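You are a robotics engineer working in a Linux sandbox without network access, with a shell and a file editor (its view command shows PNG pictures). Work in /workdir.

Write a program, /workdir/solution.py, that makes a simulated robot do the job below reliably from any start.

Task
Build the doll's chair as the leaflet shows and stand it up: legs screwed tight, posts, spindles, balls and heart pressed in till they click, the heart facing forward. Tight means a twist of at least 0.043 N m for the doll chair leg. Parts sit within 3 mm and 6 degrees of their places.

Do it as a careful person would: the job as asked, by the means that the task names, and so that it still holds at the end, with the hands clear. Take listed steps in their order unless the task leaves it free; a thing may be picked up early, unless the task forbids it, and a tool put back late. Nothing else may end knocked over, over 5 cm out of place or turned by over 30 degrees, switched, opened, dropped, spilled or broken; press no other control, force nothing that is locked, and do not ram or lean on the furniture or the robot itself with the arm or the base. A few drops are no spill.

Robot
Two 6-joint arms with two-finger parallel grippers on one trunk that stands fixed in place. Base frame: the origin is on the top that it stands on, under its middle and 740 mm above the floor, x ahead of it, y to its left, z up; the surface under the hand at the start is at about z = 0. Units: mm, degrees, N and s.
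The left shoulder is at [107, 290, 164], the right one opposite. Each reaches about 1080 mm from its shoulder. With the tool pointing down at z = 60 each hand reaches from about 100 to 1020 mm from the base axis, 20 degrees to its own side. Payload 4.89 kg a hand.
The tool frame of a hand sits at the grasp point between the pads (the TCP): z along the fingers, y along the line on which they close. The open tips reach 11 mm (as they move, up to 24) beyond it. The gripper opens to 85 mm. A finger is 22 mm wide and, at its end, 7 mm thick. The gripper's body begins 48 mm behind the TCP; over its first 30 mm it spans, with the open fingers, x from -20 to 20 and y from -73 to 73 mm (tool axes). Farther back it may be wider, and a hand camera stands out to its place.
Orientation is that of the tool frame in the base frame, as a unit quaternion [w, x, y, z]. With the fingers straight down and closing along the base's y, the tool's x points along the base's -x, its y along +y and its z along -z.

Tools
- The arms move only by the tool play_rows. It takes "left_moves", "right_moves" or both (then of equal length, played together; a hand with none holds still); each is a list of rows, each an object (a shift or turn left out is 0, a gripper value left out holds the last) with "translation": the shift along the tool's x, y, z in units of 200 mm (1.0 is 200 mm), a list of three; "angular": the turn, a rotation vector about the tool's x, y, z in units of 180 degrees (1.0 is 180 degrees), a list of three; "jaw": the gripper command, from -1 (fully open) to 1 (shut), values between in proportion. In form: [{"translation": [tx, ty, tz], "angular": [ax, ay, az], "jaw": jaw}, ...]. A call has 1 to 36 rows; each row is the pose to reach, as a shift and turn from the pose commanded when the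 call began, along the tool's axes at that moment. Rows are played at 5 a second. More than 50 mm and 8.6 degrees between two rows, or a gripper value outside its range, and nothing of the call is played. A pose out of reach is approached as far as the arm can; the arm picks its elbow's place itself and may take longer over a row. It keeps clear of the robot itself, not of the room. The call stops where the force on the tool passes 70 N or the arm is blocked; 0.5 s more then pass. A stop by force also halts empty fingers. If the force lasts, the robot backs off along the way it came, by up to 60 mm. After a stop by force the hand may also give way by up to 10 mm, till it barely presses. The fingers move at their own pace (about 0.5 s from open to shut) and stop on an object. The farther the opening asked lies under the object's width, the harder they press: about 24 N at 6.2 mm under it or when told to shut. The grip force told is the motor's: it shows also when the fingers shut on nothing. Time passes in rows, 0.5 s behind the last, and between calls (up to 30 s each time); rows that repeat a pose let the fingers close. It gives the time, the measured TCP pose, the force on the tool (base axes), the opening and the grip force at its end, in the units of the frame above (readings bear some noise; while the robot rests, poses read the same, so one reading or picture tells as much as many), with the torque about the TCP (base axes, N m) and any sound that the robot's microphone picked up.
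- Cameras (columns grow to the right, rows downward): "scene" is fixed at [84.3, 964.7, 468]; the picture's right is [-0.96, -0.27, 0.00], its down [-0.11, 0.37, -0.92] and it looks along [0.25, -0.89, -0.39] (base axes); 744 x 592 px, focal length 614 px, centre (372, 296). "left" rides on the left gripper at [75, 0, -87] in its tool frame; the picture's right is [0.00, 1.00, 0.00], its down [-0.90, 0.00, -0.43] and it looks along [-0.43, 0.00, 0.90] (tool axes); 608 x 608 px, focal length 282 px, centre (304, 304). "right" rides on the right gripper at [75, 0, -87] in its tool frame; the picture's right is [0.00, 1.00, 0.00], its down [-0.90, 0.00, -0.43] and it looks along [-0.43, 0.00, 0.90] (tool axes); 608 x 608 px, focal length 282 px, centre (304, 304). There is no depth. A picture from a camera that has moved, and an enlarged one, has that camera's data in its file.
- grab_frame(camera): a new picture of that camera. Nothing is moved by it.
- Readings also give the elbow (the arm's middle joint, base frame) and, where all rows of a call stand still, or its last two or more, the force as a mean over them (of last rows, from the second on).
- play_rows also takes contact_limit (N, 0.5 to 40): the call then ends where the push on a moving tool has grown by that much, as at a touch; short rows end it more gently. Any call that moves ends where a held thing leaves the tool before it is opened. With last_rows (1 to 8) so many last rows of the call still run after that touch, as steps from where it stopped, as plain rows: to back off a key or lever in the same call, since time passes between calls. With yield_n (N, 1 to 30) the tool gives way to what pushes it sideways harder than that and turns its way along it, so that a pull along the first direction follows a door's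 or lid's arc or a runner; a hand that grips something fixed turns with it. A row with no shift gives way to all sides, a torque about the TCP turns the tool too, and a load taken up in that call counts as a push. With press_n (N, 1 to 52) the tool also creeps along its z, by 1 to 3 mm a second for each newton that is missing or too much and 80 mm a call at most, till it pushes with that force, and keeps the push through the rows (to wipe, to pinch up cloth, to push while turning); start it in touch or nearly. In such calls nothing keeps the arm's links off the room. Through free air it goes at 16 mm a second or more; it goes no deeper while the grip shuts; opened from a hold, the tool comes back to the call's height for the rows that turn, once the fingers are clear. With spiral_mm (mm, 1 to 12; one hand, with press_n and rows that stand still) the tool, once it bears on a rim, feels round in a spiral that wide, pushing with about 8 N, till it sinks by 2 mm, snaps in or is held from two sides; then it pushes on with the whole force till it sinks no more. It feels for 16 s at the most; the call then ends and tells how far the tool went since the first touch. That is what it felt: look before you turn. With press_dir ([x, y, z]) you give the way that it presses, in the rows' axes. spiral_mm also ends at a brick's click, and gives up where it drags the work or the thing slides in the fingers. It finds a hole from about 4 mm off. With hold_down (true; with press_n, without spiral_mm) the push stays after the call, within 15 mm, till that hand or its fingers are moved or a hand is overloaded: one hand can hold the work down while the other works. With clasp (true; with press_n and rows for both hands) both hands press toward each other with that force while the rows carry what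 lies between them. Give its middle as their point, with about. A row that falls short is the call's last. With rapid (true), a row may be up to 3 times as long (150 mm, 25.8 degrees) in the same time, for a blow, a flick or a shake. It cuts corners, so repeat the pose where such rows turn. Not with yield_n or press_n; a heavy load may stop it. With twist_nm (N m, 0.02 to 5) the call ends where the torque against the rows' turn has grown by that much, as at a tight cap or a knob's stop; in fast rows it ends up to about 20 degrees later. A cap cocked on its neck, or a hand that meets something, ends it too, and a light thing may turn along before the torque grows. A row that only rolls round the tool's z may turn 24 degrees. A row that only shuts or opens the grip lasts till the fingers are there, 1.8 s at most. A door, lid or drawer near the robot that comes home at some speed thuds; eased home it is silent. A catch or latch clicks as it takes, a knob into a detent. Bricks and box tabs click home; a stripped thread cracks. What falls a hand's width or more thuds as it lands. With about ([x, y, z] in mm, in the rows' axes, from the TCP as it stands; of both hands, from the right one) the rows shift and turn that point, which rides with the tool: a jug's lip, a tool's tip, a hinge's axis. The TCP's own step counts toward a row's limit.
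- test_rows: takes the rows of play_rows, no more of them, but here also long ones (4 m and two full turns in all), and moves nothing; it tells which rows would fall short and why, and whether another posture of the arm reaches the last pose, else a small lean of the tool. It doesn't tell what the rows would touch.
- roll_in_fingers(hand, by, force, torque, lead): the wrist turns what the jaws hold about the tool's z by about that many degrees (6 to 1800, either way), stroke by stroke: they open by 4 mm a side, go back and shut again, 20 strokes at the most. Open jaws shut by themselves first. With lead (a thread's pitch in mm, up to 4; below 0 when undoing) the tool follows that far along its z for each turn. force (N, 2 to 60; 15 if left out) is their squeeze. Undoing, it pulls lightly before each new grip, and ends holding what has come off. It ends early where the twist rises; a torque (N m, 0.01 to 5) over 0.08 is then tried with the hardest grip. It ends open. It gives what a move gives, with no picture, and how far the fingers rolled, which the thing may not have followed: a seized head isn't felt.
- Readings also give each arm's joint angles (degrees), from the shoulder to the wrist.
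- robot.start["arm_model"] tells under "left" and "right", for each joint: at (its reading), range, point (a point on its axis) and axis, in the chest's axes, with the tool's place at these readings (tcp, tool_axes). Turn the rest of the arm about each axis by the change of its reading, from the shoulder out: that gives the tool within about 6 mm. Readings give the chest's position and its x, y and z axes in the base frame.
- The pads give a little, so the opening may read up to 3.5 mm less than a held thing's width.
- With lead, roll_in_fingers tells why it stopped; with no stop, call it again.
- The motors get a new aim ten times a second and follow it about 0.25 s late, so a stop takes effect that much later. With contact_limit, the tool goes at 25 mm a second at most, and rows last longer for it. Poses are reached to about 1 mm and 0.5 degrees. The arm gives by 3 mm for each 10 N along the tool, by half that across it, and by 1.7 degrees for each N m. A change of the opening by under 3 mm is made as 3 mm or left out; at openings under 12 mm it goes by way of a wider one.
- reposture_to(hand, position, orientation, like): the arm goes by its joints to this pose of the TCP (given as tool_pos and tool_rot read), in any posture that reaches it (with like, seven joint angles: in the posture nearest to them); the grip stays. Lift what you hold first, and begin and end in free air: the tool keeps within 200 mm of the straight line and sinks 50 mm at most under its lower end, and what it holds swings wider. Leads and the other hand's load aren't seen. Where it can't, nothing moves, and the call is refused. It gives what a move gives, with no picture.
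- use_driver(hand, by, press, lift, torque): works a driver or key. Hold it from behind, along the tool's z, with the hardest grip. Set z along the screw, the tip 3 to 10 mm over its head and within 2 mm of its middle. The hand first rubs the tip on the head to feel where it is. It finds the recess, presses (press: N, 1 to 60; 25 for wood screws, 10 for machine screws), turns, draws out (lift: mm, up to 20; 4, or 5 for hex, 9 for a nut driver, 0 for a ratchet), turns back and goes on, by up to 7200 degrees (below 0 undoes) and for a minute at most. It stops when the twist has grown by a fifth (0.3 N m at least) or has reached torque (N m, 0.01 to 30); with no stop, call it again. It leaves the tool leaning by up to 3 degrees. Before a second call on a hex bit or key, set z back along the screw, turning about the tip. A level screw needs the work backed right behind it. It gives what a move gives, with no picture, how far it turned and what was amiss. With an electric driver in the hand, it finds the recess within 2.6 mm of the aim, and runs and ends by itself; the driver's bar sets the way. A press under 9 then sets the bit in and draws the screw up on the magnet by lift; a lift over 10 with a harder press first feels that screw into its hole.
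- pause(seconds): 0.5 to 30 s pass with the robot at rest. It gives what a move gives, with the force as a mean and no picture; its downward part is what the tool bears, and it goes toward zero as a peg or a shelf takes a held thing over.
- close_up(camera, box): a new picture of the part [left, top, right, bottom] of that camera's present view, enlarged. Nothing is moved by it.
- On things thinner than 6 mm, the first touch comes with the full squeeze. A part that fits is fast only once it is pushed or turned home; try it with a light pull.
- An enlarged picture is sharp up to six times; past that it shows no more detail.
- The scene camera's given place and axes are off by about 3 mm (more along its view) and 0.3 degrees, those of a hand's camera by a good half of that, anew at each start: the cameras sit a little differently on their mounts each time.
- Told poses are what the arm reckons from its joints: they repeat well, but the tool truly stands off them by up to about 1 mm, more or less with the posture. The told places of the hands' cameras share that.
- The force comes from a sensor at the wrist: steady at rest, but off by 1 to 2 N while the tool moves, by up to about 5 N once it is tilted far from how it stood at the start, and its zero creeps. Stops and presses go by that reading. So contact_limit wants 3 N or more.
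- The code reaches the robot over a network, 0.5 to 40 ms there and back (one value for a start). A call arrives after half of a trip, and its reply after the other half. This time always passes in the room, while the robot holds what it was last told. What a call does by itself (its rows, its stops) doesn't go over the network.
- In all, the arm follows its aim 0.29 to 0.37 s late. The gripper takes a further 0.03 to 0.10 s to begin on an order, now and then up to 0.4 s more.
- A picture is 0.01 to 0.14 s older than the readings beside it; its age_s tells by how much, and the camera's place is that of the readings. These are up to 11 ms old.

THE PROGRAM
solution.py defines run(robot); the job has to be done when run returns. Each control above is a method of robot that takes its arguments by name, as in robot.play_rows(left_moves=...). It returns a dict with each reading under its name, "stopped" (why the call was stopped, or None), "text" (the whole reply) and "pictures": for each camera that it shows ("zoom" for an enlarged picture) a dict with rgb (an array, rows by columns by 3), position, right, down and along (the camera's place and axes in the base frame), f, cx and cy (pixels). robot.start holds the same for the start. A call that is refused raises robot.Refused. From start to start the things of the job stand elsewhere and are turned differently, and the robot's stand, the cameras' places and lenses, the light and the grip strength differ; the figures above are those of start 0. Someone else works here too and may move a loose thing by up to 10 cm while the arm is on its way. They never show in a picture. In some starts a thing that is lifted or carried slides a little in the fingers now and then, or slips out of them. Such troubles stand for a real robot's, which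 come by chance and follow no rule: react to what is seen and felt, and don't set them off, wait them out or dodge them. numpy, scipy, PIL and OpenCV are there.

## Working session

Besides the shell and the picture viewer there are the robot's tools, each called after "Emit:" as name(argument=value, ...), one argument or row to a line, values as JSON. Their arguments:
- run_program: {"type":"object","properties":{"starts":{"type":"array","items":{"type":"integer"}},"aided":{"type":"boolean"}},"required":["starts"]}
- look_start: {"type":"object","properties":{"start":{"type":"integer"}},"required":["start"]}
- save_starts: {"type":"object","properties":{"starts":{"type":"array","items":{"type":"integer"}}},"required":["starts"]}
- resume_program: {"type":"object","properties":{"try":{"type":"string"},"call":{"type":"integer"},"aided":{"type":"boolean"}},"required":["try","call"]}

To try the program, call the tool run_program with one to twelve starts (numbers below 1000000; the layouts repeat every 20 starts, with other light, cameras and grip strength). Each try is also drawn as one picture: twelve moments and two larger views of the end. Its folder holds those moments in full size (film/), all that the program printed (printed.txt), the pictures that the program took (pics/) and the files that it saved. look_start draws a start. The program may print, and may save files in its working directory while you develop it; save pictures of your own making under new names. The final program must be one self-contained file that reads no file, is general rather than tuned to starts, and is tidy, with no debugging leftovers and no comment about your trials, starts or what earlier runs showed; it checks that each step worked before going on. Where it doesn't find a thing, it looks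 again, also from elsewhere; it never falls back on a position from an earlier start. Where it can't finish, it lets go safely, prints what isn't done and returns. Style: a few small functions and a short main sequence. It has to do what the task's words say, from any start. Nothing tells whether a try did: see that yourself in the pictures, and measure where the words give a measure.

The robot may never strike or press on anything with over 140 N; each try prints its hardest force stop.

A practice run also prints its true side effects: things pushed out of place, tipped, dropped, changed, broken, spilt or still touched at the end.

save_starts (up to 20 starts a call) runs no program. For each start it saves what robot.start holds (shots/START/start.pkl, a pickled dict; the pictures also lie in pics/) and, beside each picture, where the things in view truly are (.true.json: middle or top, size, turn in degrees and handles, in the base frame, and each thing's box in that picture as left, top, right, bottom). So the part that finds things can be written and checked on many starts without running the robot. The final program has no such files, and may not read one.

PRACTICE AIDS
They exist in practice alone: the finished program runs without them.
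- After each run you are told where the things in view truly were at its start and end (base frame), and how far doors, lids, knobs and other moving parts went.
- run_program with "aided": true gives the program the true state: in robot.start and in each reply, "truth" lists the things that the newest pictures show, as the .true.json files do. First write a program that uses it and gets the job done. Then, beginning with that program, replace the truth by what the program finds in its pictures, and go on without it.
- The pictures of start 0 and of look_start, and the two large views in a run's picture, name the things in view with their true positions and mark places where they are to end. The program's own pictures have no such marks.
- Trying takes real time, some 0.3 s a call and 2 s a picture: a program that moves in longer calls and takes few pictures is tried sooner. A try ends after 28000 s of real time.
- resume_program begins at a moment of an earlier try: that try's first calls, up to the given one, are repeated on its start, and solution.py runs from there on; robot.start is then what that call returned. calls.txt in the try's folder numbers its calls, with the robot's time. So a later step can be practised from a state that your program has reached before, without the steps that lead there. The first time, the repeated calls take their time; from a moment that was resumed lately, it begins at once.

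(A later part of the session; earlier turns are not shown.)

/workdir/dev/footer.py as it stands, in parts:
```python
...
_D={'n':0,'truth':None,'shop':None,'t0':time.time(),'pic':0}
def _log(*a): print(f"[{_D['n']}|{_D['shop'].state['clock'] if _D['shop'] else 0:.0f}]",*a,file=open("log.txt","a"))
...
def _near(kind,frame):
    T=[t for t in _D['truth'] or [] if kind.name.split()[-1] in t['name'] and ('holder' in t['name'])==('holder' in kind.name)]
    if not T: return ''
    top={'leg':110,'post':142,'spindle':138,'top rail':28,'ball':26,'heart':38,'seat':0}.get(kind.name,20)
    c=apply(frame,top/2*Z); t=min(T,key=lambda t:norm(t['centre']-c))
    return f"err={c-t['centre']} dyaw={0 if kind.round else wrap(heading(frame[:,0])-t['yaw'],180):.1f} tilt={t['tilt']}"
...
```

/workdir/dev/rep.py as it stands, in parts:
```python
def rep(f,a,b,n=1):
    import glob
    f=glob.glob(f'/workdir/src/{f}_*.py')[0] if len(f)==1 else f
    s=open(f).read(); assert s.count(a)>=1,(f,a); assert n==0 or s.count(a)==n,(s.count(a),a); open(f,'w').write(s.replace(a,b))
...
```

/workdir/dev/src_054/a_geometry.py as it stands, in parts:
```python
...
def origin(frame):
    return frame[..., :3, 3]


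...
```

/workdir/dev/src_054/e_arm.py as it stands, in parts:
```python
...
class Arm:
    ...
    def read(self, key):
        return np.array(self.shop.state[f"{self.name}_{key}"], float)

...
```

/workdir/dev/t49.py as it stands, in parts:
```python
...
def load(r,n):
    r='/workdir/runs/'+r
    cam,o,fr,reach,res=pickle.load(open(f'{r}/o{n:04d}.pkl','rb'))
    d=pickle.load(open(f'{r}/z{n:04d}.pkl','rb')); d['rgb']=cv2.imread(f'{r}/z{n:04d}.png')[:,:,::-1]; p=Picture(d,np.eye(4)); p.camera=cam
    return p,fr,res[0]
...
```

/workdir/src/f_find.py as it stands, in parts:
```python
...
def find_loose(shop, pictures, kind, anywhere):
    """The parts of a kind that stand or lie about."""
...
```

```bash
cd /workdir && cat src/f* src/h*
```

```text
# ---------------------------------------------------------------- finding the parts

LOOKOUTS = (  # rounds of places for the hands to look from
    {"right": [(280, -160), (430, -40)], "left": [(280, 190), (440, 205)]},
    {"right": [(240, -210), (330, 160)], "left": [(240, 220), (340, -100)]},
    {"right": [(400, -330), (560, -200)], "left": [(300, 620), (520, 450)]},
)
HALVES = ([0, 0, 338, 338], [270, 0, 608, 338])  # the parts of a hand's picture that the fingers leave free
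TILTS = np.array([pose()] + [turn(apply(turn(Z, way), X), tilt) for way in range(0, 360, 15) for tilt in (9, 15)])


def view_from_above(shop, point, distance):
    """Bring a hand's camera over a point, with the least turning."""
    views = []
    for arm in shop.arms:
        obstacles = shop.obstacles(arm, planned=True)
        for offset, yaw in product((50, 75 + distance / 3), range(0, 360, 30)):
            tool = flat(point, yaw) @ DOWN @ pose((-offset, 0, -distance))
            angles = arm.chain.solve(tool)
            if arm.room(angles, obstacles, arm.opening, arm.burden, margin=20) > 0:
                views.append((offset + np.abs(angles - arm.angles).sum() + 500 * bool(arm.load), arm, tool))
    if not views:
        raise Trouble(f"no hand can look at {point.round()}")
    _, arm, tool = min(views, key=lambda view: view[0])
    shop.use(arm).travel(tool)
    return arm


def views_round(shop, point, radius, margin):
    """Pictures of a point and so many mm round it, from up to three sides."""
    pictures = []
    for offset in lathe((0, radius))[::12]:
        with suppress(Trouble):
            pictures.append(view_from_above(shop, at(point, 0) + offset, 330).look([point], margin))
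    return pictures


def sight(arm, part, outlines, reach, least=0.18):
    """Set a part's exact frame, from an enlarged picture in which it shows at least so well."""
    picture = arm.look(apply(part.frame, np.vstack(outlines)), max(reach[:2]))
    frame, score = refine(picture, outlines, part.frame, reach)
    probes = apply(frame, part.kind.probes)
    plausible = np.any(picture.tinted(part.kind.tint, probes) | ~picture.shows(probes))
    if score < least * (1 if plausible else 2):
        raise Trouble(f"the {part.kind.name} is not where it was")
    part.frame = frame
    return picture


def sight_waiting(arm, part, least=0.18):
    """Sight a part that is to be taken; the edges of a lying rod are too much like those of its shadow."""
    kind = part.kind
    if part.upright or not kind.long:
        outlines = [kind.outline] if kind is RAIL and not part.upright else kind.head
        return sight(arm, part, outlines, (10, 10, 0 if kind.round else 10), least)
    picture = arm.look(apply(part.frame, kind.outline), 45)
    steps, axis = lattice([0], span(16, 0.5), span(8, 0.5)), kind.bulk[:, :3]
    shares = picture.ridge(kind, spread(slides(part.frame, steps, kind.middle), axis), part.frame[:3, 2]).mean(1)
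    if shares.max() < least:
        raise Trouble(f"the {kind.name} is not where it was")
    part.frame = slides(part.frame, steps[shares > 0.9 * shares.max()].mean(0, keepdims=True), kind.middle)[0]
    return picture


def fit_profile(picture, kind, frame, steps):
    """How well a lying part's profile shows at best within some steps of a frame, and where."""
    frames = slides(frame, steps, kind.middle)
    if kind.long:
        scores = np.mean([picture.match(side, frames, 0.3, 12, 0.06) for side in kind.sides(frame)], 0)
    else:
        scores = picture.match(kind.head[0], frames, 0.5) + picture.match(lathe(*kind.profile), frames, 0.5, 32) / 2
    return scores.max(), frames[scores.argmax()]


def tell_ends(picture, part):
    """Tell which end of a fallen rod is its stud. Gives how well its profile shows."""
    kind, fits = part.kind, []
    for start in (part.frame, part.frame @ kind.flip):
        _, rough = fit_profile(picture, kind, start, lattice(span(40, 0.5), span(3, 0.5), span(5, 0.5)))
        fits.append(fit_profile(picture, kind, rough, lattice(span(1, 0.1), span(0.5, 0.1), span(0.5, 0.1))))
    score, part.frame = max(fits, key=lambda fit: fit[0])
    return score


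def tell_stance(pictures, part):
    """Tell which way the stud of a ball or the heart points, if it shows at all. Gives how well the part shows."""
    kind, centre = part.kind, apply(part.frame, part.kind.grip * Z)
    place = at(centre, max(height for height in GROUNDS if height < min(centre[2], origin(part.frame)[2]) + 8))
    fits = [refine(picture, kind.head, flat(place, heading(part.frame[:, 0])), (2, 2, 0)) for picture in pictures]
    stances, steps = [(sum(score + 0.1 for _, score in fits), fits[0][0])], span(kind.girth[0] / 4.5, 0.5)
    for lying, yaw in product(kind.fallen, range(0, 360, 4)):
        frame = flat(place, yaw) @ pose(-at(apply(lying, kind.grip * Z), 0)) @ lying
        fits = [fit_profile(picture, kind, frame, lattice(steps, steps)) for picture in pictures]
        stances.append((sum(score for score, _ in fits), fits[0][1]))
    total, part.frame = max(stances, key=lambda stance: stance[0])
    return total / len(pictures)


def upside_down(picture, part):
    """Whether the rail shows the holes for the spindles on what was taken for its top."""
    holes = [lathe((28, 2.8)) + x * X for x in (-42, -21)]
    return part.kind is RAIL and refine(picture, holes, part.frame, (3, 3, 0))[1] > 0.4


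def confirm(shop, part):
    """Take a closer look at a loose part."""
    kind = part.kind
    arm = view_from_above(shop, at(apply(part.frame, kind.middle), 0), 330)
    if kind.long:
        tell_ends(sight_waiting(arm, part, 0.33), part)
        if tell_ends(arm.look(apply(part.frame, kind.outline), 14), part) < 0.37 and kind is LEG:
            raise Trouble("that piece of wood is no leg")
    elif kind.small:
        tell_stance([sight_waiting(arm, part, 0.1)], part)
        picture = sight_waiting(arm, part, 0.42 if part.upright else 0.34)
        if picture.tinted(kind.tint, apply(part.frame, kind.grip * Z) + lathe((0, 4))).mean() < 0.6:
            raise Trouble(f"that is no {kind.name}")
        if not part.upright:  # from above alone, a stud that slopes up looks like one that slopes down
            if tell_stance([picture, *views_round(shop, apply(part.frame, kind.grip * Z), 130, 35)], part) < 0.47:
                raise Trouble(f"from the side, that is no {kind.name}")
    elif upside_down(sight_waiting(arm, part, 0.42), part):
        part.frame = part.frame @ kind.flip


def find_holder(shop, pictures, kind):
    """A holder and the parts that stand or lean in it."""
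    fits = []
    for frame, yaw in product(scan(pictures, kind, pose(), 6), (0, 180)):
        near = slides(frame @ turn(Z, yaw), lattice(span(16, 2), span(16, 2), span(4, 2)), 0 * Z)
        parts = sum(rate(pictures, inside, near @ pose(place), 3) for inside, place in kind.slots)
        merits = (parts + 1) * rate(pictures, kind, near, 3)
        moved = norm(origin(frame) - shop.holders.get(kind, np.inf))
        fits.append((merits.max() * (1 + 0.6 * np.exp(-moved / 100)), near[merits.argmax()]))
    for merit, frame in sorted(fits, key=lambda fit: fit[0])[-1:]:
        shop.parts.append(Part(kind, frame))
        if merit > 0.7:
            shop.holders[kind] = origin(frame)
        found = []
        for inside, place in kind.slots:
            stances = frame @ pose(place + inside.peg * Z) @ TILTS @ pose(-inside.peg * Z)
            credits = [credit(pictures, inside, stance) - 0.1 * (stance[2, 2] < 0.999) for stance in stances]
            found.append((max(credits), Part(inside, stances[np.argmax(credits)])))
        for earned, part in sorted(found, key=lambda item: -item[0]):
            if earned > 0.14 and shop.lacks(part.kind):
                shop.parts.append(part)


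def chair_on_its_side(pictures):
    """The likeliest frame, if any, for a chair that lies on an edge of its seat and two legs."""
    attitudes = [turn(Z, yaw) @ lying for lying, yaw in product(SEAT.fallen, (0, 180))]
    frames = [frame for attitude in attitudes for frame in scan(pictures, SEAT, attitude, 1)]
    legs = np.vstack([apply(socket, LEG.probes) for socket in LEG_SOCKETS])
    return sorted(frames, key=lambda frame: -agreement(pictures, LEG.tint, apply(frame, legs)).mean())[:1]


def find_seat(shop, pictures, anywhere):
    """The seat; its outline is much the same every way round, its holes and parts are not."""
    fitted, fits = len(shop.seat.fitted), []
    frames = [frame @ turn(Z, yaw) for attitude in [UPTURNED] * (fitted <= 4) + [STANDING] * (fitted >= 4)
              for frame, yaw in product(scan(pictures, SEAT, attitude, 1), (0, 90, 180, 270))]
    for frame in frames + (chair_on_its_side(pictures) if anywhere and fitted == 4 else []):
        picture = min(pictures, key=lambda p: norm(p.project(origin(frame)) - p.rgb.shape[0] / 2))
        fits.append(refine(picture, landmarks(shop, frame[2, 2] > 0.7), frame, (15, 15, 6)))
    frame, score = max(fits, key=lambda fit: fit[1], default=(None, 0))
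    if score > 0.18:
        shop.seat.frame = frame
        shop.parts.append(shop.seat)


def fallen_rods(shop, pictures, kind):
    """Frames for rods outside their holes, each worked out from three closer looks."""
    fitted = [Part(kind, shop.seat.frame @ socket) for its, socket in shop.seat.fitted if its is kind]
    known = np.vstack([MAST] + [carried(part.frame, part.bulk) for part in shop.parts + fitted if part.kind.grip])
    for frame in stray_rods(shop, [picture.without(known) for picture in pictures], kind, 0.6)[:4]:
        views = views_round(shop, apply(frame, kind.middle), 80, 130)
        yield from stray_rods(shop, [view.without(known) for view in views], kind, 1.4)[:1]


def likely_places(shop, pictures, kind, anywhere):
    """Frames at which a part may stand on the table, and then those where it may have fallen."""
    if not kind.long:
        yield from scan(pictures, kind, pose(), 7)
    if anywhere and kind.long:
        yield from fallen_rods(shop, pictures, kind)
    elif anywhere:
        for ground, lying in product(shop.boards, kind.fallen):
            corners = apply(ground.frame, ground.kind.outline)
            area = np.c_[corners.min(0), corners.max(0)]
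            yield from scan(pictures, kind, pose(area[2, 1] * Z) @ lying, 2, area[:2])
        yield from scan(pictures, kind, kind.fallen[0], 5)


def find_loose(shop, pictures, kind, anywhere):
    """The parts of a kind that stand or lie about."""
    parts = (Part(kind, frame) for frame in likely_places(shop, pictures, kind, anywhere))
    while shop.lacks(kind) and (part := next(parts, None)):
        with suppress(Trouble):
            if gap(spheres(apply(part.frame, [kind.middle]), 1), shop.known) > 0:
                confirm(shop, part)
                shop.parts.append(part)


def apart(some, others):
    """Those spheres that are well away from the others."""
    return some[(cdist(some[:, :3], others[:, :3]) - others[:, 3]).min(1) > 25]


def sound_out(shop, arm, pictures):
    """Spheres on whatever stands up from the table in a hand's latest pictures, by two more from close by."""
    start = arm.here
    for x in (-28, 28):
        arm.move(pose((x, -np.sign(origin(arm.chain.base)[1]) * 35, 0)) @ start, rest=2)
        pictures = pictures + [arm.zoom(box) for box in HALVES]
    robot = [np.vstack([each.bulk(each.angles), [*origin(each.chain.base), 220]]) for each in shop.arms]
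    return apart(spheres(np.vstack([raised_points(*pictures[half::2]) for half in (0, 1)]), 5), np.vstack(robot))


def look_round(shop, lookouts, pictures, clutter):
    """Add to the pictures of the table and to the clutter seen on it."""
    for arm in (shop.right, shop.left):
        for place in lookouts[arm.name]:
            with suppress(Trouble):
                shop.use(arm).travel(pose(at(place, 430)) @ DOWN)
                pictures += [arm.zoom(box) for box in HALVES]
                if place == lookouts[arm.name][-1]:
                    clutter.append(sound_out(shop, arm, pictures[-2:]))
    if not pictures:
        raise Trouble("no hand can look at the table")


def take_stock(shop, pictures, kinds, anywhere):
    """Find the seat, the holders and some kinds of parts: where they stand, or anywhere they may have fallen."""
    shop.parts = [part for part in (shop.left.load, shop.right.load, shop.begun) if part]
    find_seat(shop, pictures, anywhere)
    for kind in HOLDERS:
        find_holder(shop, pictures, kind)
    for kind in kinds if shop.seat in shop.parts else []:
        find_loose(shop, pictures, kind, anywhere)


def survey(shop, anywhere=False):
    """Find afresh what is needed for the legs, or else for the back, looking from more and more places."""
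    kinds = [LEG] if shop.next is LEG else list(dict.fromkeys(kind for kind, _ in shop.to_do))
    pictures, clutter = [], [UNSEEN]
    if not anywhere:
        shop.earlier = pictures
    for lookouts in LOOKOUTS:
        look_round(shop, lookouts, pictures, clutter)
        shop.clutter = np.vstack(clutter)
        take_stock(shop, pictures, kinds, anywhere)
        shop.clutter = apart(shop.clutter, shop.known)
        if not any(map(shop.lacks, [SEAT, *kinds])):
            return
    for kind in (SEAT, *kinds[:1]):
        if all(part.kind is not kind for part in shop.parts):
            raise Missing(f"no {kind.name} is to be seen")


def hole(kind, socket):
    return apply(socket, lathe((kind.peg, kind.bore)))


def landmarks(shop, standing):
    """Outlines that show from above on the chair as far as it is built, in the seat's frame."""
    kinds = (LEG,) if not standing else (RAIL, BALL, HEART) if len(shop.to_do) < 4 else (POST, SPINDLE)
    return ([SEAT.outline] * 2 + [hole(kind, socket) for kind, socket in shop.to_do if kind in kinds]
            + [apply(socket, shape) for kind, socket in shop.seat.fitted if kind in kinds for shape in kind.head[-2:]])


def sight_chair(shop, arm):
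    return sight(arm, shop.seat, landmarks(shop, shop.seat.upright), (15, 15, 8))


def view_sockets(shop, arm, roll, height):
    """A picture of the upturned seat, and the pixels of its four sockets in it."""
    angles = arm.chain.solve(pose(origin(shop.seat.frame) + height * Z) @ DOWN)
    if angles is None:
        raise Trouble(f"the {arm.name} hand does not reach the seat")
    shop.use(arm).travel(arm.chain.tool(np.r_[angles[:5], roll]) @ pose(-50 * X), opening=30)
    picture = sight_chair(shop, arm)
    rings = [hole(*item) for item in PLAN[:4]]
    fits = [refine(picture, [ring], shop.seat.frame, (4, 4, 0)) for ring in rings]
    if min(score for _, score in fits) < 0.4:
        raise Trouble("the seat is not where it was")
    return picture, picture.project([apply(fit[0], ring.mean(0)) for fit, ring in zip(fits, rings)])


def calibrate(shop, arm):
    """Find how a hand's camera sits on its mount: the sockets must come out at the same places from all sides."""
    stations = sorted(zip((-135, -45, 45, 135), (260, 130, 260, 130)), reverse=bool(arm.angles[5] > 0))
    views = [view_sockets(shop, arm, *station) for station in stations]

    def misfit(step):
        for picture, _ in views:
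            picture.camera = picture.told @ pose(step[:3]) @ turn(step[3:])
        places = np.array([picture.on_level(pixels, SEAT.girth[2]) for picture, pixels in views])
        return np.r_[(places - places.mean(0)).ravel(), 0.15 * step / (2, 2, 4, 0.2, 0.2, 0.2)]

    best = least_squares(misfit, np.zeros(6))
    if np.abs(best.fun).max() > 1:
        raise Trouble("the seat moved while it was looked at")
    arm.correction = pose(best.x[:3]) @ turn(best.x[3:])


# ---------------------------------------------------------------- the job

TRIES, SEARCHES = 9, 2


def persist(shop, step, *arguments):
    """Do a step. After trouble, look at the table afresh and try again, every other time with a new grip."""
    searches = 0
    for attempt in range(TRIES):
        try:
            if attempt:
                for arm in shop.arms:
                    if arm.load and (arm.load is shop.seat or arm.source[2, 2] < 0.7 or attempt % 2 == 0):
                        put_back(shop, arm)
                survey(shop, anywhere=True)
            return step(shop, *arguments)
        except (Trouble, shop.robot.Refused) as trouble:
            searches += isinstance(trouble, Missing)
            if searches == SEARCHES:
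                raise
            print(f"Trouble: {trouble}.")
    raise Trouble(f"{TRIES} tries in a row failed")


def prepare(shop):
    for arm in shop.arms:
        arm.unfold()
    persist(shop, survey)
    for arm in (shop.right, shop.left):
        persist(shop, calibrate, arm)


def check_chair(shop):
    """See that the chair stands, with its rail, balls and heart on."""
    arm = view_from_above(shop, apply(shop.seat.frame, RAIL_PLACE), 150)
    sight_chair(shop, arm)
    for kind, socket in PLAN[-4:]:
        sight(arm, Part(kind, shop.seat.frame @ socket), kind.head[:1], (3, 3, 0))


def clear_hands(shop):
    for arm in sorted(shop.arms, key=lambda arm: not arm.load):
        with suppress(Trouble, shop.robot.Refused):
            if arm.load:
                put_back(shop, arm)
            arm.park()


def run(robot):
    shop = Shop(robot)
    try:
        prepare(shop)
        while shop.next is LEG:
            persist(shop, fit)
        persist(shop, survey)
        persist(shop, stand_up)
        while shop.to_do:
            persist(shop, fit)
        check_chair(shop)
        print("The chair is built.")
    except (Trouble, robot.Refused) as trouble:
        left = [kind.name for kind, _ in shop.to_do] + ["standing the chair up"] * (not shop.seat.upright)
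        print(f"Stopped: {trouble}. Not done: {', '.join(left) or 'the last check'}.")
    finally:
        clear_hands(shop)
```

```bash
cd /workdir && sed -n 1,290p src/g*
```

```text
# ---------------------------------------------------------------- choosing a grip

LEANS = ((0,), (12, -12), (24, -24), (40, -40))  # of a hand that has no room to be upright
ASLANT = -48  # the hand's lean against a small part that it picks up from lying, so that it can then hold it upright
FAIR = -12  # a grip of less merit has failed before
LIFTED = pose(25 * Z)


def grip_of(kind, lean=0):
    """The tool's pose in the frame of a part that it takes as it stands."""
    return pose(kind.grip * Z) @ DOWN @ turn(Y, lean) @ pose(-kind.depth * Z)


def fallen_grip(part, lean):
    """A lying part is taken with the fingertips; a small one, near their lowest corners."""
    kind, slant = part.kind, np.radians(tilt_of(part.frame) + lean)
    shift = np.sign(slant) * np.clip(14 * abs(np.sin(slant)) - 7 * kind.round, 0, 8.5) * kind.small
    depth = FINGERTIP - (min(kind.girth) / 2 - 1 - (11 - abs(shift)) * abs(np.sin(slant))) / np.cos(slant)
    return turn(Z, heading(-part.frame[2])) @ grip_of(kind, lean) @ pose((shift, 0, kind.depth - depth))


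def girth(kind, grip):
    return norm(grip[:3, 1] * kind.girth)


def beside(socket, offset, height):
    """A frame above a socket, shifted along its x and toward the chair's front."""
    return pose(-offset[1] * Y) @ socket @ pose((offset[0], 0, height))


def headroom(kind):
    """How far above its place a part clears its neighbours."""
    return kind.outline[:, 2].max() + kind.peg + 25


def ways_home(shop, arm, grip):
    """The turns of the next socket that suit its part and that the arm can give it; best first."""
    kind, socket = shop.to_do[0]
    obstacles, ways = shop.obstacles(arm, shop.begun, planned=True), []
    for spin in range(0, 360, 30 if kind is LEG else 180):
        way = socket @ turn(Z, spin)
        stations = [way @ pose(kind.peg * Z) @ grip, way @ grip @ BACKED]
        stations += [beside(way, kind.aside, height) @ grip for height in (kind.peg + 14, headroom(kind))]
        postures = [arm.chain.solve(shop.seat.frame @ station) for station in stations]
        if all(arm.room(angles, obstacles, girth(kind, grip) + play) > -3 and abs(angles[5]) < 165
               for angles, play in product(postures, (0, 8))):
            ways.append((np.abs(postures[0] - arm.angles).sum(), way))
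    return [way for _, way in sorted(ways, key=lambda item: item[0])]


def failures(arm, tool):
    """How often a hand has reached for much the same pose before."""
    return sum(np.allclose(tool, earlier, atol=(0.7, 0.7, 0.7, 20)) for earlier in arm.tried)


def ways_to_take(arm, part, grip, obstacles):
    """A part's frames, turned to suit the hand, in which it can be taken; each with a merit."""
    opening = girth(part.kind, grip) + 14
    for spin in range(0, 360, 15 if part.kind.round else 180) if part.upright else [0]:
        frame = part.frame @ turn(Z, spin)
        tool = frame @ grip
        low, *higher = map(arm.chain.solve, (tool, tool @ pose(-60 * Z), LIFTED @ tool))
        room = arm.room(low, obstacles, opening)
        if room > part.upright and all(arm.room(angles, obstacles, opening) > 0 for angles in higher):
            effort = norm(origin(tool - arm.chain.base)) / 150 + abs(low[5] - arm.angles[5]) / 60 + arm.parked
            yield min(room, 15) - effort - 30 * failures(arm, tool), frame


def grips(shop, parts, leans):
    """The ways to take one of some parts so that it can be fitted next: merit, arm, part, its frame, grip."""
    for arm, lean, part in product(shop.arms, leans, [part for part in parts if part.kind is shop.next]):
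        grip = grip_of(part.kind, lean) if part.upright else fallen_grip(part, lean + ASLANT)
        if (part.upright or part.kind.small) and ways_home(shop, arm, grip):
            for merit, frame in ways_to_take(arm, part, grip, shop.obstacles(arm, part, planned=True)):
                yield merit, arm, part, frame, grip


def choose_grip(shop, parts):
    options = []
    for leans in LEANS:
        options += grips(shop, parts, leans)
        if any(option[0] > FAIR for option in options):
            break
    if not options:
        raise Trouble(f"no hand can take a {shop.next.name}")
    return max(options, key=lambda option: option[0])[1:]


def way_out(shop, arm, part, frame, grip):
    """The hand's shortest level way with a part, to where it can be lifted; or None."""
    obstacles, load = shop.obstacles(arm, part, planned=True), carried(inv(grip), part.bulk)
    start = LIFTED @ frame @ grip
    for shift in sorted(lattice(span(180, 20), span(180, 20)), key=norm):
        way = glide(start, pose(shift) @ start, 15)
        if (all(arm.room(arm.chain.solve(tool), obstacles, 20, load - [0, 0, 0, 6]) > 0 for tool in way)
                and all(arm.room(arm.chain.solve(pose(rise * Z) @ way[-1]), obstacles, 20, load, rise / 12) > 0
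                        for rise in range(0, 280, 40))):
            return way
    return None


# ---------------------------------------------------------------- taking and setting down


def approach(arm, part, frame, grip):
    """Bring an open hand before a part and sight it. Gives the picture."""
    part.frame = frame
    arm.tried.append(frame @ grip)
    arm.travel(frame @ grip @ pose(-60 * Z), opening=girth(part.kind, grip) + 14)
    return sight_waiting(arm, part)


def close_on(arm, part, grip):
    arm.move(part.frame @ grip @ BACKED, rest=0)
    arm.ease(part.frame @ grip)
    arm.grasp(part, girth(part.kind, grip))


def take(shop, arm, part, frame, grip):
    """Get a part into a hand; for one that lies, the fingertips feel for the ground."""
    approach(shop.use(arm), part, frame, grip)
    if part.upright or part.kind is SEAT:
        close_on(arm, part, grip)
    else:
        arm.move(pose(14 * Z) @ part.frame @ grip, step=10, rest=2, contact_limit=6)
        if arm.touch(22):
            arm.shift(1.5 * Z, rest=2)
            part.frame = arm.tool @ inv(grip)
        arm.grasp(part, girth(part.kind, grip))
    return arm


def lift(arm, way):
    arm.move(LIFTED @ arm.here, step=7, rest=0)
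    if way:
        arm.move(way[-1], step=15)
    return arm


def hand_over(giver, taker, grip):
    try:
        close_on(taker, giver.load, grip)
    except Trouble:
        taker.let_go()
        raise
    giver.let_go(16)
    giver.park()


def put_back(shop, arm):
    """Set what a hand holds down where it was taken."""
    if not np.allclose(arm.load.frame, LIFTED @ arm.source, atol=(0.1, 0.1, 0.1, 5)):
        shop.use(arm).travel(LIFTED @ LIFTED @ arm.source @ inv(arm.hold))
    if arm.load.kind.long and arm.load.upright and origin(arm.source)[2] > 5:
        with suppress(Trouble):
            feel_in(arm, arm.source)
    arm.touch(70)
    arm.let_go(16)


# ---------------------------------------------------------------- picking up what has fallen

EDGE_GRIPS = [turn(Z, edge) @ pose(reach * X, np.c_[side * Y, -side * Z, -X])  # in the seat's frame
              for (edge, reach), side in product(((0, 62), (90, 54), (180, 62), (270, 54)), (1, -1))]
LEG_GRIPS = [socket @ turn(Z, heading(origin(inv(socket))) + spin) @ grip_of(LEG)
             for socket, spin in product(LEG_SOCKETS, (90, 270))]
ALONG_RAIL = pose((-76, 0, 14)) @ turn(Y, 90)
MEETINGS = lattice((320, 240, 400), (80, 160, 0), (200, 290))  # where the right hand may offer a part to the left
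ROLLS = lattice((-15, 15), (-15, 15))  # how a part may roll once it is laid down


def first(options, complaint):
    for option in options:
        return option
    raise Trouble(complaint)


def cross_grip(part, station, slant):
    """A grip across a part as it lies, so far along it and so far from plumb."""
    axis = ALONG_RAIL if part.kind is RAIL else pose()
    bar = Part(part.kind, part.frame @ axis)
    return axis @ pose((station - part.kind.grip) * Z) @ fallen_grip(bar, slant - tilt_of(bar.frame))


def handholds(part):
    """Grips from above wherever a part offers itself, each with a drawback."""
    kind, centre = part.kind, pose(part.kind.grip * Z)
    if kind is SEAT:
        yield from ((grip, 0) for grip in EDGE_GRIPS if (part.frame @ grip)[2, 2] < -0.7)
        return
    stations = np.array([kind.grip]) if kind.small else np.linspace(16, kind.length - 18, 6)
    rises, yaws = stations * part.frame[2, 2] * kind.long, span(88 * (kind is BALL), 22)
    for station, slant, yaw, side in product(stations[rises > rises.max() - 25], span(60, 20), yaws, (0, 180)):
        grip = centre @ turn(part.frame[2, :3], yaw) @ inv(centre) @ cross_grip(part, station, slant) @ turn(Z, side)
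        if not yaw or abs(grip[2, 1]) < 0.7:
            yield grip, (abs(slant) + abs(yaw)) / 10 + abs(station - kind.length / 2) / 30


def makeshifts(shop, parts, outlets, count=None):
    """Ways to get hold of one of some parts at all, best first; each with a way out and a place to go."""
    options = [(merit - drawback, arm, part, frame, grip)
               for arm, part in product(shop.arms, parts) for grip, drawback in handholds(part)
               for merit, frame in ways_to_take(arm, part, grip, shop.obstacles(arm, part, planned=True))]
    for _, *choice in sorted(options, key=lambda option: -option[0])[:count]:
        if (outlet := next(outlets(shop, *choice), None)) is not None and (way := way_out(shop, *choice)):
            yield choice, way, outlet


def open_places(shop, arm, part, frame, grip):
    """Frames in which a hand can set a part on the table as it holds it, the nearest first."""
    middle, obstacles = apply(frame, part.kind.middle), shop.obstacles(arm, part, planned=True)
    grounded = pose(-at(middle, lowest(carried(frame, part.bulk)))) @ frame
    places = sorted(lattice(range(180, 500, 40), range(-200, 440, 40)), key=lambda place: norm(place - middle))
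    for place, yaw in product(places, sorted(span(180, 30), key=abs)):
        goal = flat(place, yaw) @ grounded
        if (min(gap(carried(pose(rise * Z) @ goal, part.bulk), obstacles) for rise in (0, 100)) > 25
                and arm.room(arm.chain.solve(LIFTED @ goal @ grip), obstacles, 30) > 20):
            yield goal


def handy_places(shop, arm, part, frame, grip):
    """Those open places at which a part can be taken properly once it lies there; it is tipped toward that."""
    kind, trial = part.kind, copy(shop)
    trial.parts = [other for other in shop.parts if other is not part]
    if kind.round:
        frame = frame @ turn(unit(np.cross(frame[2, :3], Z)), max(tilt_of(kind.fallen[0]) - tilt_of(frame), -45))
    for goal in open_places(shop, arm, part, frame, grip):
        lying = flat(at(origin(goal), 0), heading(goal[:, 2]) - heading(kind.fallen[0][:, 2])) @ kind.fallen[0]
        rolled = [Part(kind, pose(roll) @ lying) for roll in ROLLS]
        if kind.small:
            ways = (grips(trial, [each], LEANS[0]) for each in rolled)
        else:
            ways = (ways_to_take(hand, each, cross_grip(each, 16, 0), trial.obstacles(hand, planned=True))
                    for hand, each in product(shop.arms, rolled))
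        if all(map(any, ways)):
            yield goal


def meetings(shop, giver, part, _, grip):
    """Poses in which a hand can offer a part the right way up, with its frame and grip for the other hand."""
    kind, taker, things = part.kind, shop.other(giver), shop.things(part)
    if kind is SEAT:
        attitude, takes = OVER, [(pose(), each) for each in LEG_GRIPS]
    else:
        fitting = [grip_of(kind, lean) for lean in sum(LEANS[:3], ()) if ways_home(shop, taker, grip_of(kind, lean))]
        spins = [turn(Z, heading(grip[:, 1]) * kind.round + spin) for spin in (0, 180)]
        attitude, takes = pose(), list(product(spins, fitting[:1]))
    for place, veer in product(apply(giver.chain.mirror, MEETINGS), (0, 30, -30, 60, -60)):
        frame = flat(place, heading(place - origin(giver.chain.base)) + veer - heading((attitude @ grip)[:, 2]))
        frame = frame @ attitude
        postures = [giver.chain.solve(frame @ grip @ back) for back in (pose(), BACKED, BACKED @ BACKED)]
        if all(giver.room(angles, things, 50, carried(inv(grip), part.bulk)) > 20 for angles in postures):
            obstacles = np.vstack([things, giver.bulk(postures[0])])
            for spin, each in takes:
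                tools = [frame @ spin @ each @ back for back in (pose(), BACKED)]
                if not failures(taker, tools[0]) and all(
                        taker.room(taker.chain.solve(tool), obstacles, 30) > 0 for tool in tools):
                    yield frame @ grip, frame @ spin, each


def draw_out(shop, parts):
    """Bring one of some parts that lie awkwardly into the open."""
    choice, way, place = first(makeshifts(shop, parts, handy_places, 12), "no hand can get at the next part")
    arm = take(shop, *choice)
    part, arm.source = arm.load, place
    put_back(shop, lift(arm, way))
    confirm(shop, part)


def pass_on(shop, giver):
    """Give a part to the other hand the right way up. Which way that is for the rail shows only then."""
    taker, part = shop.other(giver), giver.load
    for _ in range(2):
        offer, frame, grip = first(meetings(shop, giver, part, None, inv(giver.hold)), "the hands cannot meet")
        shop.use(giver).travel(offer)
        if not upside_down(approach(taker, part, frame, grip), part):
            hand_over(giver, taker, grip)
            taker.source = next(open_places(shop, taker, part, part.frame, grip), giver.source)
            return taker
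        giver.hold = giver.hold @ part.kind.flip
    raise Trouble("the top of the rail is not to be seen")


def rescue(shop, parts):
    """Get one of some large parts that have fallen into a hand, as if it had been taken standing."""
    if not any(makeshifts(shop, parts, meetings)):
        draw_out(shop, parts)
    choice, way, _ = first(makeshifts(shop, parts, meetings), "no hand can pass on the fallen part")
    return pass_on(shop, lift(take(shop, *choice), way))
```

```bash
cd /workdir && sed -n 290,560p src/g*; cat dev/footer.py
```

```text
# ---------------------------------------------------------------- fitting a part


def pick(shop):
    """Get the next part into a hand, in a grip in which it can be fitted."""
    parts = [part for part in shop.parts if part.kind is shop.next]
    for _ in range(3):
        if any(merit > FAIR or part.upright for merit, _, part, *_ in grips(shop, parts, sum(LEANS, ()))):
            break
        if not shop.next.small:
            return rescue(shop, parts)
        draw_out(shop, parts)
    choice = choose_grip(shop, parts)
    return lift(take(shop, *choice), not shop.next.long and way_out(shop, *choice))


def sight_load(arm):
    """See how a part lies in the hand; a long one that is far off has swung about the pads."""
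    part, kind = arm.load, arm.load.kind
    steepness = unit(origin(inv(arm.hold) @ arm.lens.camera) - kind.middle)[2]
    outlines, reach = HEART_COLLAR if kind is HEART and steepness < 0.86 else kind.foot, 26 if kind.long else 8
    picture = arm.look(apply(part.frame, np.vstack(outlines)), reach)
    shifts = lattice(span(reach, 0.25), span(2, 0.25))
    swings = np.degrees(-shifts[:, 0] / kind.grip) * (np.abs(shifts[:, 0]) > 2.5) * kind.long
    frames = part.frame @ [pose(shift) @ turn(Y, swing) for shift, swing in zip(shifts, swings)]
    scores = np.mean([picture.match(shape, frames, 0.25, 96 // len(outlines)) for shape in outlines], 0)
    scores -= np.minimum(norm(shifts, axis=1), 5) / 50
    if scores.max() > 0.22 and steepness > 0.4:  # seen from the side, it tells nothing
        part.frame = frames[scores.argmax()]
        arm.hold = inv(arm.tool) @ part.frame


def carry(shop, arm):
    """Bring a part over the chair. Gives its socket, turned as the part is."""
    kind = arm.load.kind
    for socket in ways_home(shop, arm, inv(arm.hold)):
        above = shop.seat.frame @ beside(socket, kind.aside, headroom(kind)) @ inv(arm.hold)
        if shop.use(arm).route(above, arm.opening):
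            arm.travel(above)
            return socket
    raise Trouble(f"the {arm.name} hand cannot bring the {kind.name} to its place")


def line_up(shop, arm, socket):
    """Feel and see exactly how a part and its hole lie. Gives its frame once it is home."""
    kind, seat = arm.load.kind, shop.seat
    if arm.sees(seat.frame, SEAT.probes):
        sight_chair(shop, arm)
    sight_load(arm)
    feel_length(arm, seat.frame @ beside(socket, kind.spot or kind.aside, kind.peg))
    arm.ease(seat.frame @ beside(socket, kind.aside, kind.peg + 10) @ inv(arm.hold), rest=4)
    if not kind.bore:
        sight_chair(shop, arm)
    elif arm.sees(seat.frame, hole(kind, socket)):
        sight(arm, seat, [hole(kind, socket)], (8, 8, 0), 0.4)
    sight_load(arm)
    return seat.frame @ socket


def feel_length(arm, spot):
    """Set a part on a known spot, to tell how far it sticks out of the hand."""
    arm.move(pose(42 * Z) @ spot @ inv(arm.hold), step=30)
    if not arm.touch(58):
        raise Trouble(f"the {arm.load.kind.name} did not meet the chair")
    arm.hold = inv(arm.tool) @ pose(origin(spot - arm.load.frame) * Z) @ arm.load.frame
    arm.shift(5 * Z, rest=0)


def feel_in(arm, home):
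    """Try the hole and the spots round it till the part sinks in and meets the bottom."""
    part, kind = arm.load, arm.load.kind
    mouth = origin(home) + kind.peg * Z
    above = pose((kind.peg + 2.5) * Z) @ home @ inv(arm.hold)
    arm.ease(above)
    arm.settle(above)
    start, miss = arm.here, at(mouth - origin(part.frame), 0)
    spots = sorted(lattice(span(4, 1), span(4, 1)), key=lambda spot: norm((spot - miss) @ home[:3, :2] * [0.7, 1]))
    for spot in spots[:30]:
        arm.settle(pose(spot) @ start)
        if arm.touch(kind.peg + 8) and origin(part.frame)[2] < mouth[2] - kind.entry:
            return
        arm.move(pose(spot) @ start, rest=0)
    raise Trouble(f"the {kind.name} did not find its hole")


def screw(shop, arm, home):
    """Turn a leg in, stroke by stroke, till it resists."""
    leg, side = arm.load, arm.chain.mirror[1, 1]
    arm.press(6)
    axis = at(origin(home), origin(leg.frame)[2])
    for stroke in range(9):
        arm.press(1)
        arm.release(12)
        upright = flat(axis + 100 * Z, heading(-arm.aim[:3, 0])) @ DOWN
        arm.move(upright, rest=0)
        arm.roll(-168 - side * arm.angles[5])
        arm.settle(pose(origin(upright), arm.aim[:3, :3]))
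        arm.grasp(leg, 16)
        if arm.roll(168 - side * arm.angles[5], step=22 if stroke < 4 else 8, press_n=8, twist_nm=0.06):
            for _ in range(int(min(170 - side * arm.angles[5], 40) / 8)):
                arm.roll(8, step=4, press_n=12)
                if arm.read("torque")[2] > 0.08:
                    return
    raise Trouble("the leg did not get tight")


def press_home(shop, arm, home):
    """Push a part in, harder and harder, till it clicks."""
    for force in (12, 17, 21, 26):
        arm.press(force)
        if shop.clicked:
            return
    raise Trouble(f"the {arm.load.kind.name} did not click")


def seat_rail(shop, arm, home):
    arm.press(12)
    if origin(arm.load.frame - home)[2] > 2:
        raise Trouble("the top rail did not go down")


def regrip(shop):
    """Take the part that is begun from above, and set it straight."""
    part = shop.begun
    home = part.frame = shop.seat.frame @ shop.to_do[0][1]
    choice, shop.begun = choose_grip(shop, [part]), None
    arm = take(shop, *choice)
    twist = 0 if part.kind.round else wrap(heading(home[:, 0]) - heading(part.frame[:, 0]), 180)
    arm.move(flat(at(origin(home), 0), twist) @ pose(-at(origin(part.frame), 0)) @ arm.here, step=3)
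    shop.begun = part
    return arm, home


def begin(shop):
    """Set the next part into its hole. A hand that holds it aslant would tilt it by pressing, and grips anew."""
    arm = next((arm for arm in shop.arms if arm.load), None) or pick(shop)
    home = line_up(shop, arm, carry(shop, arm))
    shop.clicked = False
    feel_in(arm, home)
    shop.begun = arm.load
    if arm.hold[2, 2] > -0.85:
        arm.let_go()
        return regrip(shop)
    return arm, home


def fit(shop):
    """Fit the next part of the plan, or go on with one that is begun."""
    arm, home = regrip(shop) if shop.begun else begin(shop)
    try:
        {LEG: screw, RAIL: seat_rail}.get(shop.next, press_home)(shop, arm, home)
        shop.parts.remove(shop.begun)
        shop.seat.fitted.append(shop.to_do[0])
        shop.begun = None
    finally:
        arm.press(1)
        arm.let_go()


# ---------------------------------------------------------------- standing the chair up

STANDS = lattice(range(170, 480, 25), range(-60, 380, 25))
IN_THE_AIR = pose(100 * Z)


def roll_way(arm, stand, grip):
    """The poses, last first, through which the hand turns the chair over; and that roll."""
    last = IN_THE_AIR @ stand @ grip
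    angles = arm.chain.solve(last)
    roll = 180 * (1 if angles is None else np.sign(angles[5]) * arm.chain.mirror[1, 1])
    return [last @ turn(Z, -share * roll) for share in np.linspace(0, 1, 7)], roll


def stand_room(shop, stand, grip, things):
    """The least clearance while the left hand takes the chair over, turns it and sets it down at a place."""
    arm = shop.left
    room = arm.room(arm.chain.solve(stand @ grip), things, 30)
    if room > 8:
        way, _ = roll_way(arm, stand, grip)
        chair = carried(inv(grip), shop.seat.bulk)
        rooms = [arm.room(arm.chain.solve(tool), things, 20, chair) for tool in way]
        rooms += [arm.room(arm.chain.solve(tool @ BACKED), things, 50) for tool in (way[-1], stand @ grip)]
        room = min(room, *rooms)
    return room


def giver_room(shop, leg_grip, stand, grip):
    """The least clearance while the right hand lifts the chair by a leg and hands it over."""
    arm, seat, taking = shop.right, shop.seat, roll_way(shop.left, stand, grip)[0][-1]
    stations = ((seat.frame, shop.things(seat)), (taking @ inv(grip), shop.left.bulk(shop.left.chain.solve(taking))))
    return min(arm.room(arm.chain.solve(pose(rise * Z) @ frame @ leg_grip), obstacles, 32)
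               for (frame, obstacles), rise in product(stations, (0, 80)))


def can_finish(shop, stand, leans):
    """Whether the remaining parts can be taken and fitted with the chair at a place."""
    trial = copy(shop)
    trial.seat = Part(SEAT, stand, list(shop.seat.fitted))
    trial.parts = [trial.seat] + [part for part in shop.parts if part is not shop.seat]
    for item in shop.to_do:
        option = next(grips(trial, trial.parts, leans), None)
        if option:
            trial.parts.remove(option[2])
        elif not trial.lacks(trial.next):
            return False
        trial.seat.fitted.append(item)
    return True


def choose_stand(shop):
    """Where the chair is to stand, its back toward the robot, and how the left and the right hand hold it."""
    above = [carried(IN_THE_AIR @ part.frame, part.bulk) for part in shop.parts if part.kind.grip]
    things, options = shop.things(shop.seat), []
    for place, yaw, grip in product(STANDS, range(50, 130, 10), EDGE_GRIPS[:2]):
        stand = flat(place, yaw) @ STANDING
        room = gap(carried(stand, shop.seat.bulk), np.vstack([things, *above]))
        room = min(room, stand_room(shop, stand, grip, things)) if room > 8 else 0
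        if room > 8 and not any(np.allclose(stand @ grip, old, atol=(0.3, 0.3, 0.3, 40)) for old in shop.left.tried):
            effort = norm(origin(stand - shop.seat.frame)[:2]) + abs(yaw - 90)
            options.append((min(room, 25) - effort / 25, stand, grip))
    options = sorted(options, key=lambda option: -option[0])[:60]
    for leans, (_, stand, grip) in product([*accumulate(LEANS), None], options):
        rooms = [giver_room(shop, leg_grip, stand, grip) for leg_grip in LEG_GRIPS[:4]]
        if max(rooms) > 0 and (leans is None or can_finish(shop, stand, leans)):
            return stand, grip, LEG_GRIPS[np.argmax(np.minimum(rooms, 20))]
    raise Trouble("there is no room to stand the chair")


def lift_by_leg(shop, arm, grip):
    seat = shop.seat
    arm.travel(pose(80 * Z) @ seat.frame @ grip, opening=32)
    sight_chair(shop, arm)
    arm.move(pose(50 * Z) @ seat.frame @ grip, rest=0)
    arm.ease(seat.frame @ grip)
    arm.grasp(seat, LEG.girth[0])
    arm.shift(30 * Z, step=5, rest=0)


def stand_up(shop):
    """The right hand lifts the chair by a leg; the left one takes it by the edge, turns it over and sets it down."""
    giver, taker = shop.right, shop.left
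    if shop.seat.upright:
        return
    if shop.seat.frame[2, 2] > -0.7:
        put_back(shop, rescue(shop, [shop.seat]))
    stand, grip, leg_grip = choose_stand(shop)
    taker.tried.append(stand @ grip)
    way, roll = roll_way(taker, stand, grip)
    shop.use(taker).fold(taker.chain.solve(way[-1])[0])
    lift_by_leg(shop, giver, leg_grip)
    giver.travel(way[-1] @ inv(grip) @ leg_grip)
    taker.travel(way[-1] @ BACKED, opening=60)
    shop.seat.frame = way[-1] @ inv(grip)
    hand_over(giver, taker, grip)
    taker.hold, taker.source = inv(grip), stand
    taker.roll(roll, step=8)
    taker.move(pose(16 * Z) @ stand @ grip, step=20)
    if not taker.shift(-28 * Z, step=2, rest=0, contact_limit=4):
        raise Trouble("the chair did not meet the table")
    taker.let_go(25)
    shop.seat.frame = stand



# ======== dev logging
np.set_printoptions(precision=1,suppress=True,linewidth=200)
import time,pickle,sys,os
_D={'n':0,'truth':None,'shop':None,'t0':time.time(),'pic':0}
def _log(*a): print(f"[{_D['n']}|{_D['shop'].state['clock'] if _D['shop'] else 0:.0f}]",*a,file=open("log.txt","a"))
class _Robot:
    def __init__(s,r): s.r=r; s.start=r.start; s.Refused=r.Refused
    def __getattr__(s,name):
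        def f(**k):
            r=getattr(s.r,name)(**k); _D['n']+=1
            if r.get('truth') is not None: _D['truth']=r['truth']
            if name=='close_up':
                z=r['pictures']['zoom']; pickle.dump({**{a:b for a,b in z.items() if a!='rgb'},'truth':r.get('truth'),'hand':k['camera']},open(f"z{_D['n']:04d}.pkl",'wb'))
                cv2.imwrite(f"z{_D['n']:04d}.png",z['rgb'][:,:,::-1])
            if name in('play_rows','reposture_to'):
                h='left' if 'left_moves' in k or k.get('hand')=='left' else 'right'
                extra=[l for l in r['text'].split('\n') if l and not l.startswith(('left_','right_','chest','clock','left joints','right joints'))]
                fr=sys._getframe(1); names=[]
                while fr and len(names)<6: names.append(fr.f_code.co_name); fr=fr.f_back
                names=[n for n in names if n not in('call','play','g','move','shift')][:2]
                _D['f'].write(f"[{_D['n']}|{r['clock']}] {h[0]} {'<'.join(names)} { {a:b for a,b in k.items() if 'moves' not in a and a!='press_dir'} or ''} p={r[h+'_tool_pos']} q6={r[h+'_joint angles'][6]} F={r[h+'_ft_force']} T={r[h+'_torque']} w={r[h+'_grip_width']} g={r[h+'_grasp_force']} {' | '.join(extra)} {_inhand(r,h)}\n"); _D['f'].flush()
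                if 'heard' in r['text'] or 'left the' in r['text']: _log('   ',names,[e for e in extra if 'heard' in e or 'left the' in e])
            return r
        return f
def _near(kind,frame):
    T=[t for t in _D['truth'] or [] if kind.name.split()[-1] in t['name'] and ('holder' in t['name'])==('holder' in kind.name)]
    if not T: return ''
    top={'leg':110,'post':142,'spindle':138,'top rail':28,'ball':26,'heart':38,'seat':0}.get(kind.name,20)
    c=apply(frame,top/2*Z); t=min(T,key=lambda t:norm(t['centre']-c))
    return f"err={c-t['centre']} dyaw={0 if kind.round else wrap(heading(frame[:,0])-t['yaw'],180):.1f} tilt={t['tilt']}"
def _wrap(name,after):
    f=globals()[name]
    def g(*a,**k):
        t=time.time(); r=f(*a,**k); after(r,time.time()-t,*a,**k); return r
    globals()[name]=g
def _refined(r,dt,picture,outlines,frame,reach,*a,**k):
    _D['fit']=(r[1],origin(inv(frame)@r[0]),rotvec(inv(frame)@r[0]),r[0])
    if sys._getframe(2).f_code.co_name not in('sight','find_seat','upside_down'): return
    if sys._getframe(2).f_code.co_name=='upside_down': _log(f' underside {r[1]:.2f}')
    im=picture.rgb[:,:,::-1].copy()
    for o in outlines:
        for p in picture.project(picture.rim(apply(r[0],o),60)[0]): cv2.circle(im,tuple(np.rint(p).clip(-999,2000).astype(int).tolist()),1,(0,255,0),-1)
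    cv2.imwrite(f"o{_D['n']:04d}.jpg",im); pickle.dump((picture.camera,outlines,frame,reach,r),open(f"o{_D['n']:04d}.pkl",'wb'))
_wrap('refine',_refined)
_sight=sight
def sight(arm,part,outlines,*a,**k):
    r=None; kind=part.kind
    try: r=_sight(arm,part,outlines,*a,**k); return r
    finally: _log(' sight',sys._getframe(1).f_code.co_name.replace('sight_waiting',sys._getframe(2).f_code.co_name).replace('sight_',''),arm.name[0],kind.name,'NONE' if r is None else '',f"s={_D['fit'][0]:.2f} d={_D['fit'][1]} r={_D['fit'][2]} at {origin(_D['fit'][3])}",_near(kind,_D['fit'][3]))
def _inhand(r,h):
    a=getattr(_D['shop'],h)
    if not a.load or not r.get('truth'): return ''
    tool=pose(r[h+'_tool_pos'],Rotation.from_quat(np.roll(r[h+'_tool_rot'],-1)).as_matrix())
    return 'held '+_near(a.load.kind,tool@a.hold)
def _surveyed(r,dt,shop,*a,**k):
    _log(f'survey {dt:.0f}s',len(shop.clutter),'; '.join(f"{p.kind.name[:4]} {origin(p.frame)[:2].round().astype(int)}" for p in shop.parts))
    pickle.dump((shop.clutter,[(p.kind.name,p.frame) for p in shop.parts]),open(f"survey{_D['n']}.pkl",'wb'))
_wrap('survey',_surveyed)
_wrap('calibrate',lambda r,dt,shop,arm:_log('calibrated',arm.name,np.round(origin(arm.correction),2).tolist(),np.round(rotvec(arm.correction),2).tolist()))
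_wrap('least_squares',lambda r,dt,*a:_log('misfit',round(np.abs(r.fun[:-6]).max(),2),round(r.fun[:-6].std(),2)))
_wrap('choose_grip',lambda r,dt,*a,**k:_log(f'grip {dt:.0f}s',r[0].name,r[1].kind.name,origin(r[1].frame),f'lean {np.degrees(np.arccos(-r[3][2,2])):.0f}'))
_wrap('choose_stand',lambda r,dt,*a:_log(f'stand {dt:.0f}s',origin(r[0]),round(heading(r[0][:,0])),r[1][1,0]))
_wrap('take',lambda r,dt,shop,arm,part,f,g:g[2,2]>-.7 and _log('hold',arm.name,origin(f),f[:3,2],'grip',origin(g),g[:3,2]))
_wrap('pass_on',lambda r,dt,*a:_log('passed to',r.name,'at',origin(r.load.frame),'source',origin(r.source)))
_wrap('confirm',lambda r,dt,shop,p:p.frame[2,2]<.99 and _log(' lying',p.kind.name,origin(p.frame),np.round(p.frame[:3,2],2).tolist(),_near(p.kind,p.frame)))
_feel=feel_in
def feel_in(arm,home,*a,**k):
    n=_D['n']; r=_feel(arm,home,*a,**k); _log(f" in after {(_D['n']-n)} calls, off",origin(inv(home)@arm.load.frame)); return r
def _save(r,dt,shop,*a,**k):
    _log('DONE',len(shop.seat.fitted),f"real {time.time()-_D['t0']:.0f}s")
    pickle.dump(dict(parts=[(p.kind.name,p.frame) for p in shop.parts],n=len(shop.seat.fitted),clutter=shop.clutter,earlier=[(p.n,p.camera) for p in shop.earlier],arms=[(a.aim,a.correction) for a in shop.arms]),open(f"state{_D['n']:04d}.pkl",'wb'))
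_wrap('fit',_save); _wrap('stand_up',_save)
_zoom=Arm.zoom
def _z(s,box):
    p=_zoom(s,box); p.n=f"z{_D['n']:04d}"; return p
Arm.zoom=_z
def _pic(n,cam):
    n=os.path.join(os.path.dirname(RESUME),n); d=pickle.load(open(n+'.pkl','rb')); d['rgb']=cv2.imread(n+'.png')[:,:,::-1]
    p=Picture(d,np.eye(4)); p.camera=cam; p.n=n; return p
_Shop=Shop
def Shop(robot):
    s=_D['shop']=_Shop(robot); return s
_print=print
def print(*a,**k):
    _print(*a,**k)
    if not k: _log('!!',*a)
_run=run
RESUME=None
def run(robot):
    _D['f']=open('moves.txt','w')
    if RESUME:
        d=pickle.load(open(RESUME,'rb')); K={k.name:k for k in [*globals().values(),*HOLDERS] if isinstance(k,Kind)}
        def prepare(shop):
            for n,f in d['parts']:
                if n=='seat': shop.seat.frame=f; shop.parts.append(shop.seat)
                else: shop.parts.append(Part(K[n],f))
            shop.holders={p.kind:origin(p.frame) for p in shop.parts if p.kind.slots}; shop.seat.fitted=PLAN[:d['n']]; shop.clutter=np.vstack([UNSEEN,d['clutter']]); shop.earlier=[_pic(*e) for e in d.get('earlier',[])]
            for a,(aim,c) in zip(shop.arms,d['arms']): a.aim,a.correction=aim if norm(rotvec(inv(aim)@a.tool))<1.5 else a.tool,c
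        globals()['prepare']=prepare
        if d['n']>4 or dict(d['parts'])['seat'][2,2]>0:
            sv=survey; globals()['survey']=lambda shop,anywhere=False: anywhere and sv(shop,True)
    if os.path.exists('/workdir/dev/inject.py'): exec(open('/workdir/dev/inject.py').read(),globals())
    _run(_Robot(robot))
_wrap('tell_stance',lambda r,dt,ps,p:len(ps)>1 and _log(f' stance {r:.2f} {len(ps)} {tilt_of(p.frame):.0f}',_near(p.kind,p.frame)))
_wrap('fit_profile',lambda r,dt,p,k,f,steps:k.long and len(steps)<5000 and _log(f' profile {r[0]:.2f}'))
```

```bash
cd /workdir && cat dev/rep.py && cat > dev/e.py <<'EOF'
from rep import *
rep('f','''        find_loose(shop, pictures, kind, anywhere)


def survey''','''        find_loose(shop, pictures, kind, anywhere)
    for picture in pictures:
        picture.edge_maps.clear()


def survey''')
EOF
cd dev && python3 e.py && cd .. && python3 - <<'EOF'
import re
p='/workdir/dev/footer.py'
s=open(p).read()
s=s.replace('''f"real {time.time()-_D['t0']:.0f}s")''','''f"real {time.time()-_D['t0']:.0f}s rss {__import__('resource').getrusage(0).ru_maxrss//1024}")''')
if '_sl=sight_load' not in s:
    s+='''
_sl=sight_load
def sight_load(arm):
    f=arm.load.frame; _sl(arm); _log(' load',arm.load.kind.name,'d',origin(inv(f)@arm.load.frame),_near(arm.load.kind,arm.load.frame))
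'''
open(p,'w').write(s)
EOF
dev/mk; cat dev/sh; df -h /workdir | tail -1
```

```text
def rep(f,a,b,n=1):
    import glob
    f=glob.glob(f'/workdir/src/{f}_*.py')[0] if len(f)==1 else f
    s=open(f).read(); assert s.count(a)>=1,(f,a); assert n==0 or s.count(a)==n,(s.count(a),a); open(f,'w').write(s.replace(a,b))
def fn(f,name,new):
    """replace a def (top-level or method) by new text"""
    import glob,re
    f=glob.glob(f'/workdir/src/{f}_*.py')[0]; s=open(f).read()
    m=re.search(r'^( *)def '+name+r'\(.*?\n(?=\n*(?:\Z|(?!\1 )(?!\n)))',s,re.S|re.M); assert m,name
    new=new.strip('\n')
    open(f,'w').write(s[:m.start()]+(new+'\n'+s[m.end():] if new else s[m.end():].lstrip('\n')))
1911 solution.py
#!/bin/bash
# short log
grep -v 'confirm . [a-z ]* \(NONE\| s=0.[0-3]\)\|sight chair\|heard: snap\|sight \(approach\|take\|load\|line_up\|confirm\) . [a-z ]*  s=0.[3-9].*err=\[ *-\?[01]\.[0-9]* *-\?[01]\.[0-9]* *-\?[01]\.[0-9 ]*\] dyaw=-\?[01]\.[0-9] tilt=\([01]\|179\|180\)$' /workdir/runs/$1/log.txt | sed -E 's/ r=\[[^]]*\]//; s/ +/ /g; s/dyaw=0.0 //' | cut -c1-${2:-170} | awk '/ grip .*lean 0$| in after [0-9] calls|DONE/{ if(/DONE/) printf "%s D%s ", $1,$3; next} {print}' | head -${3:-40}; echo
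/dev/vda        252G  9.9G   72G  13% /
```

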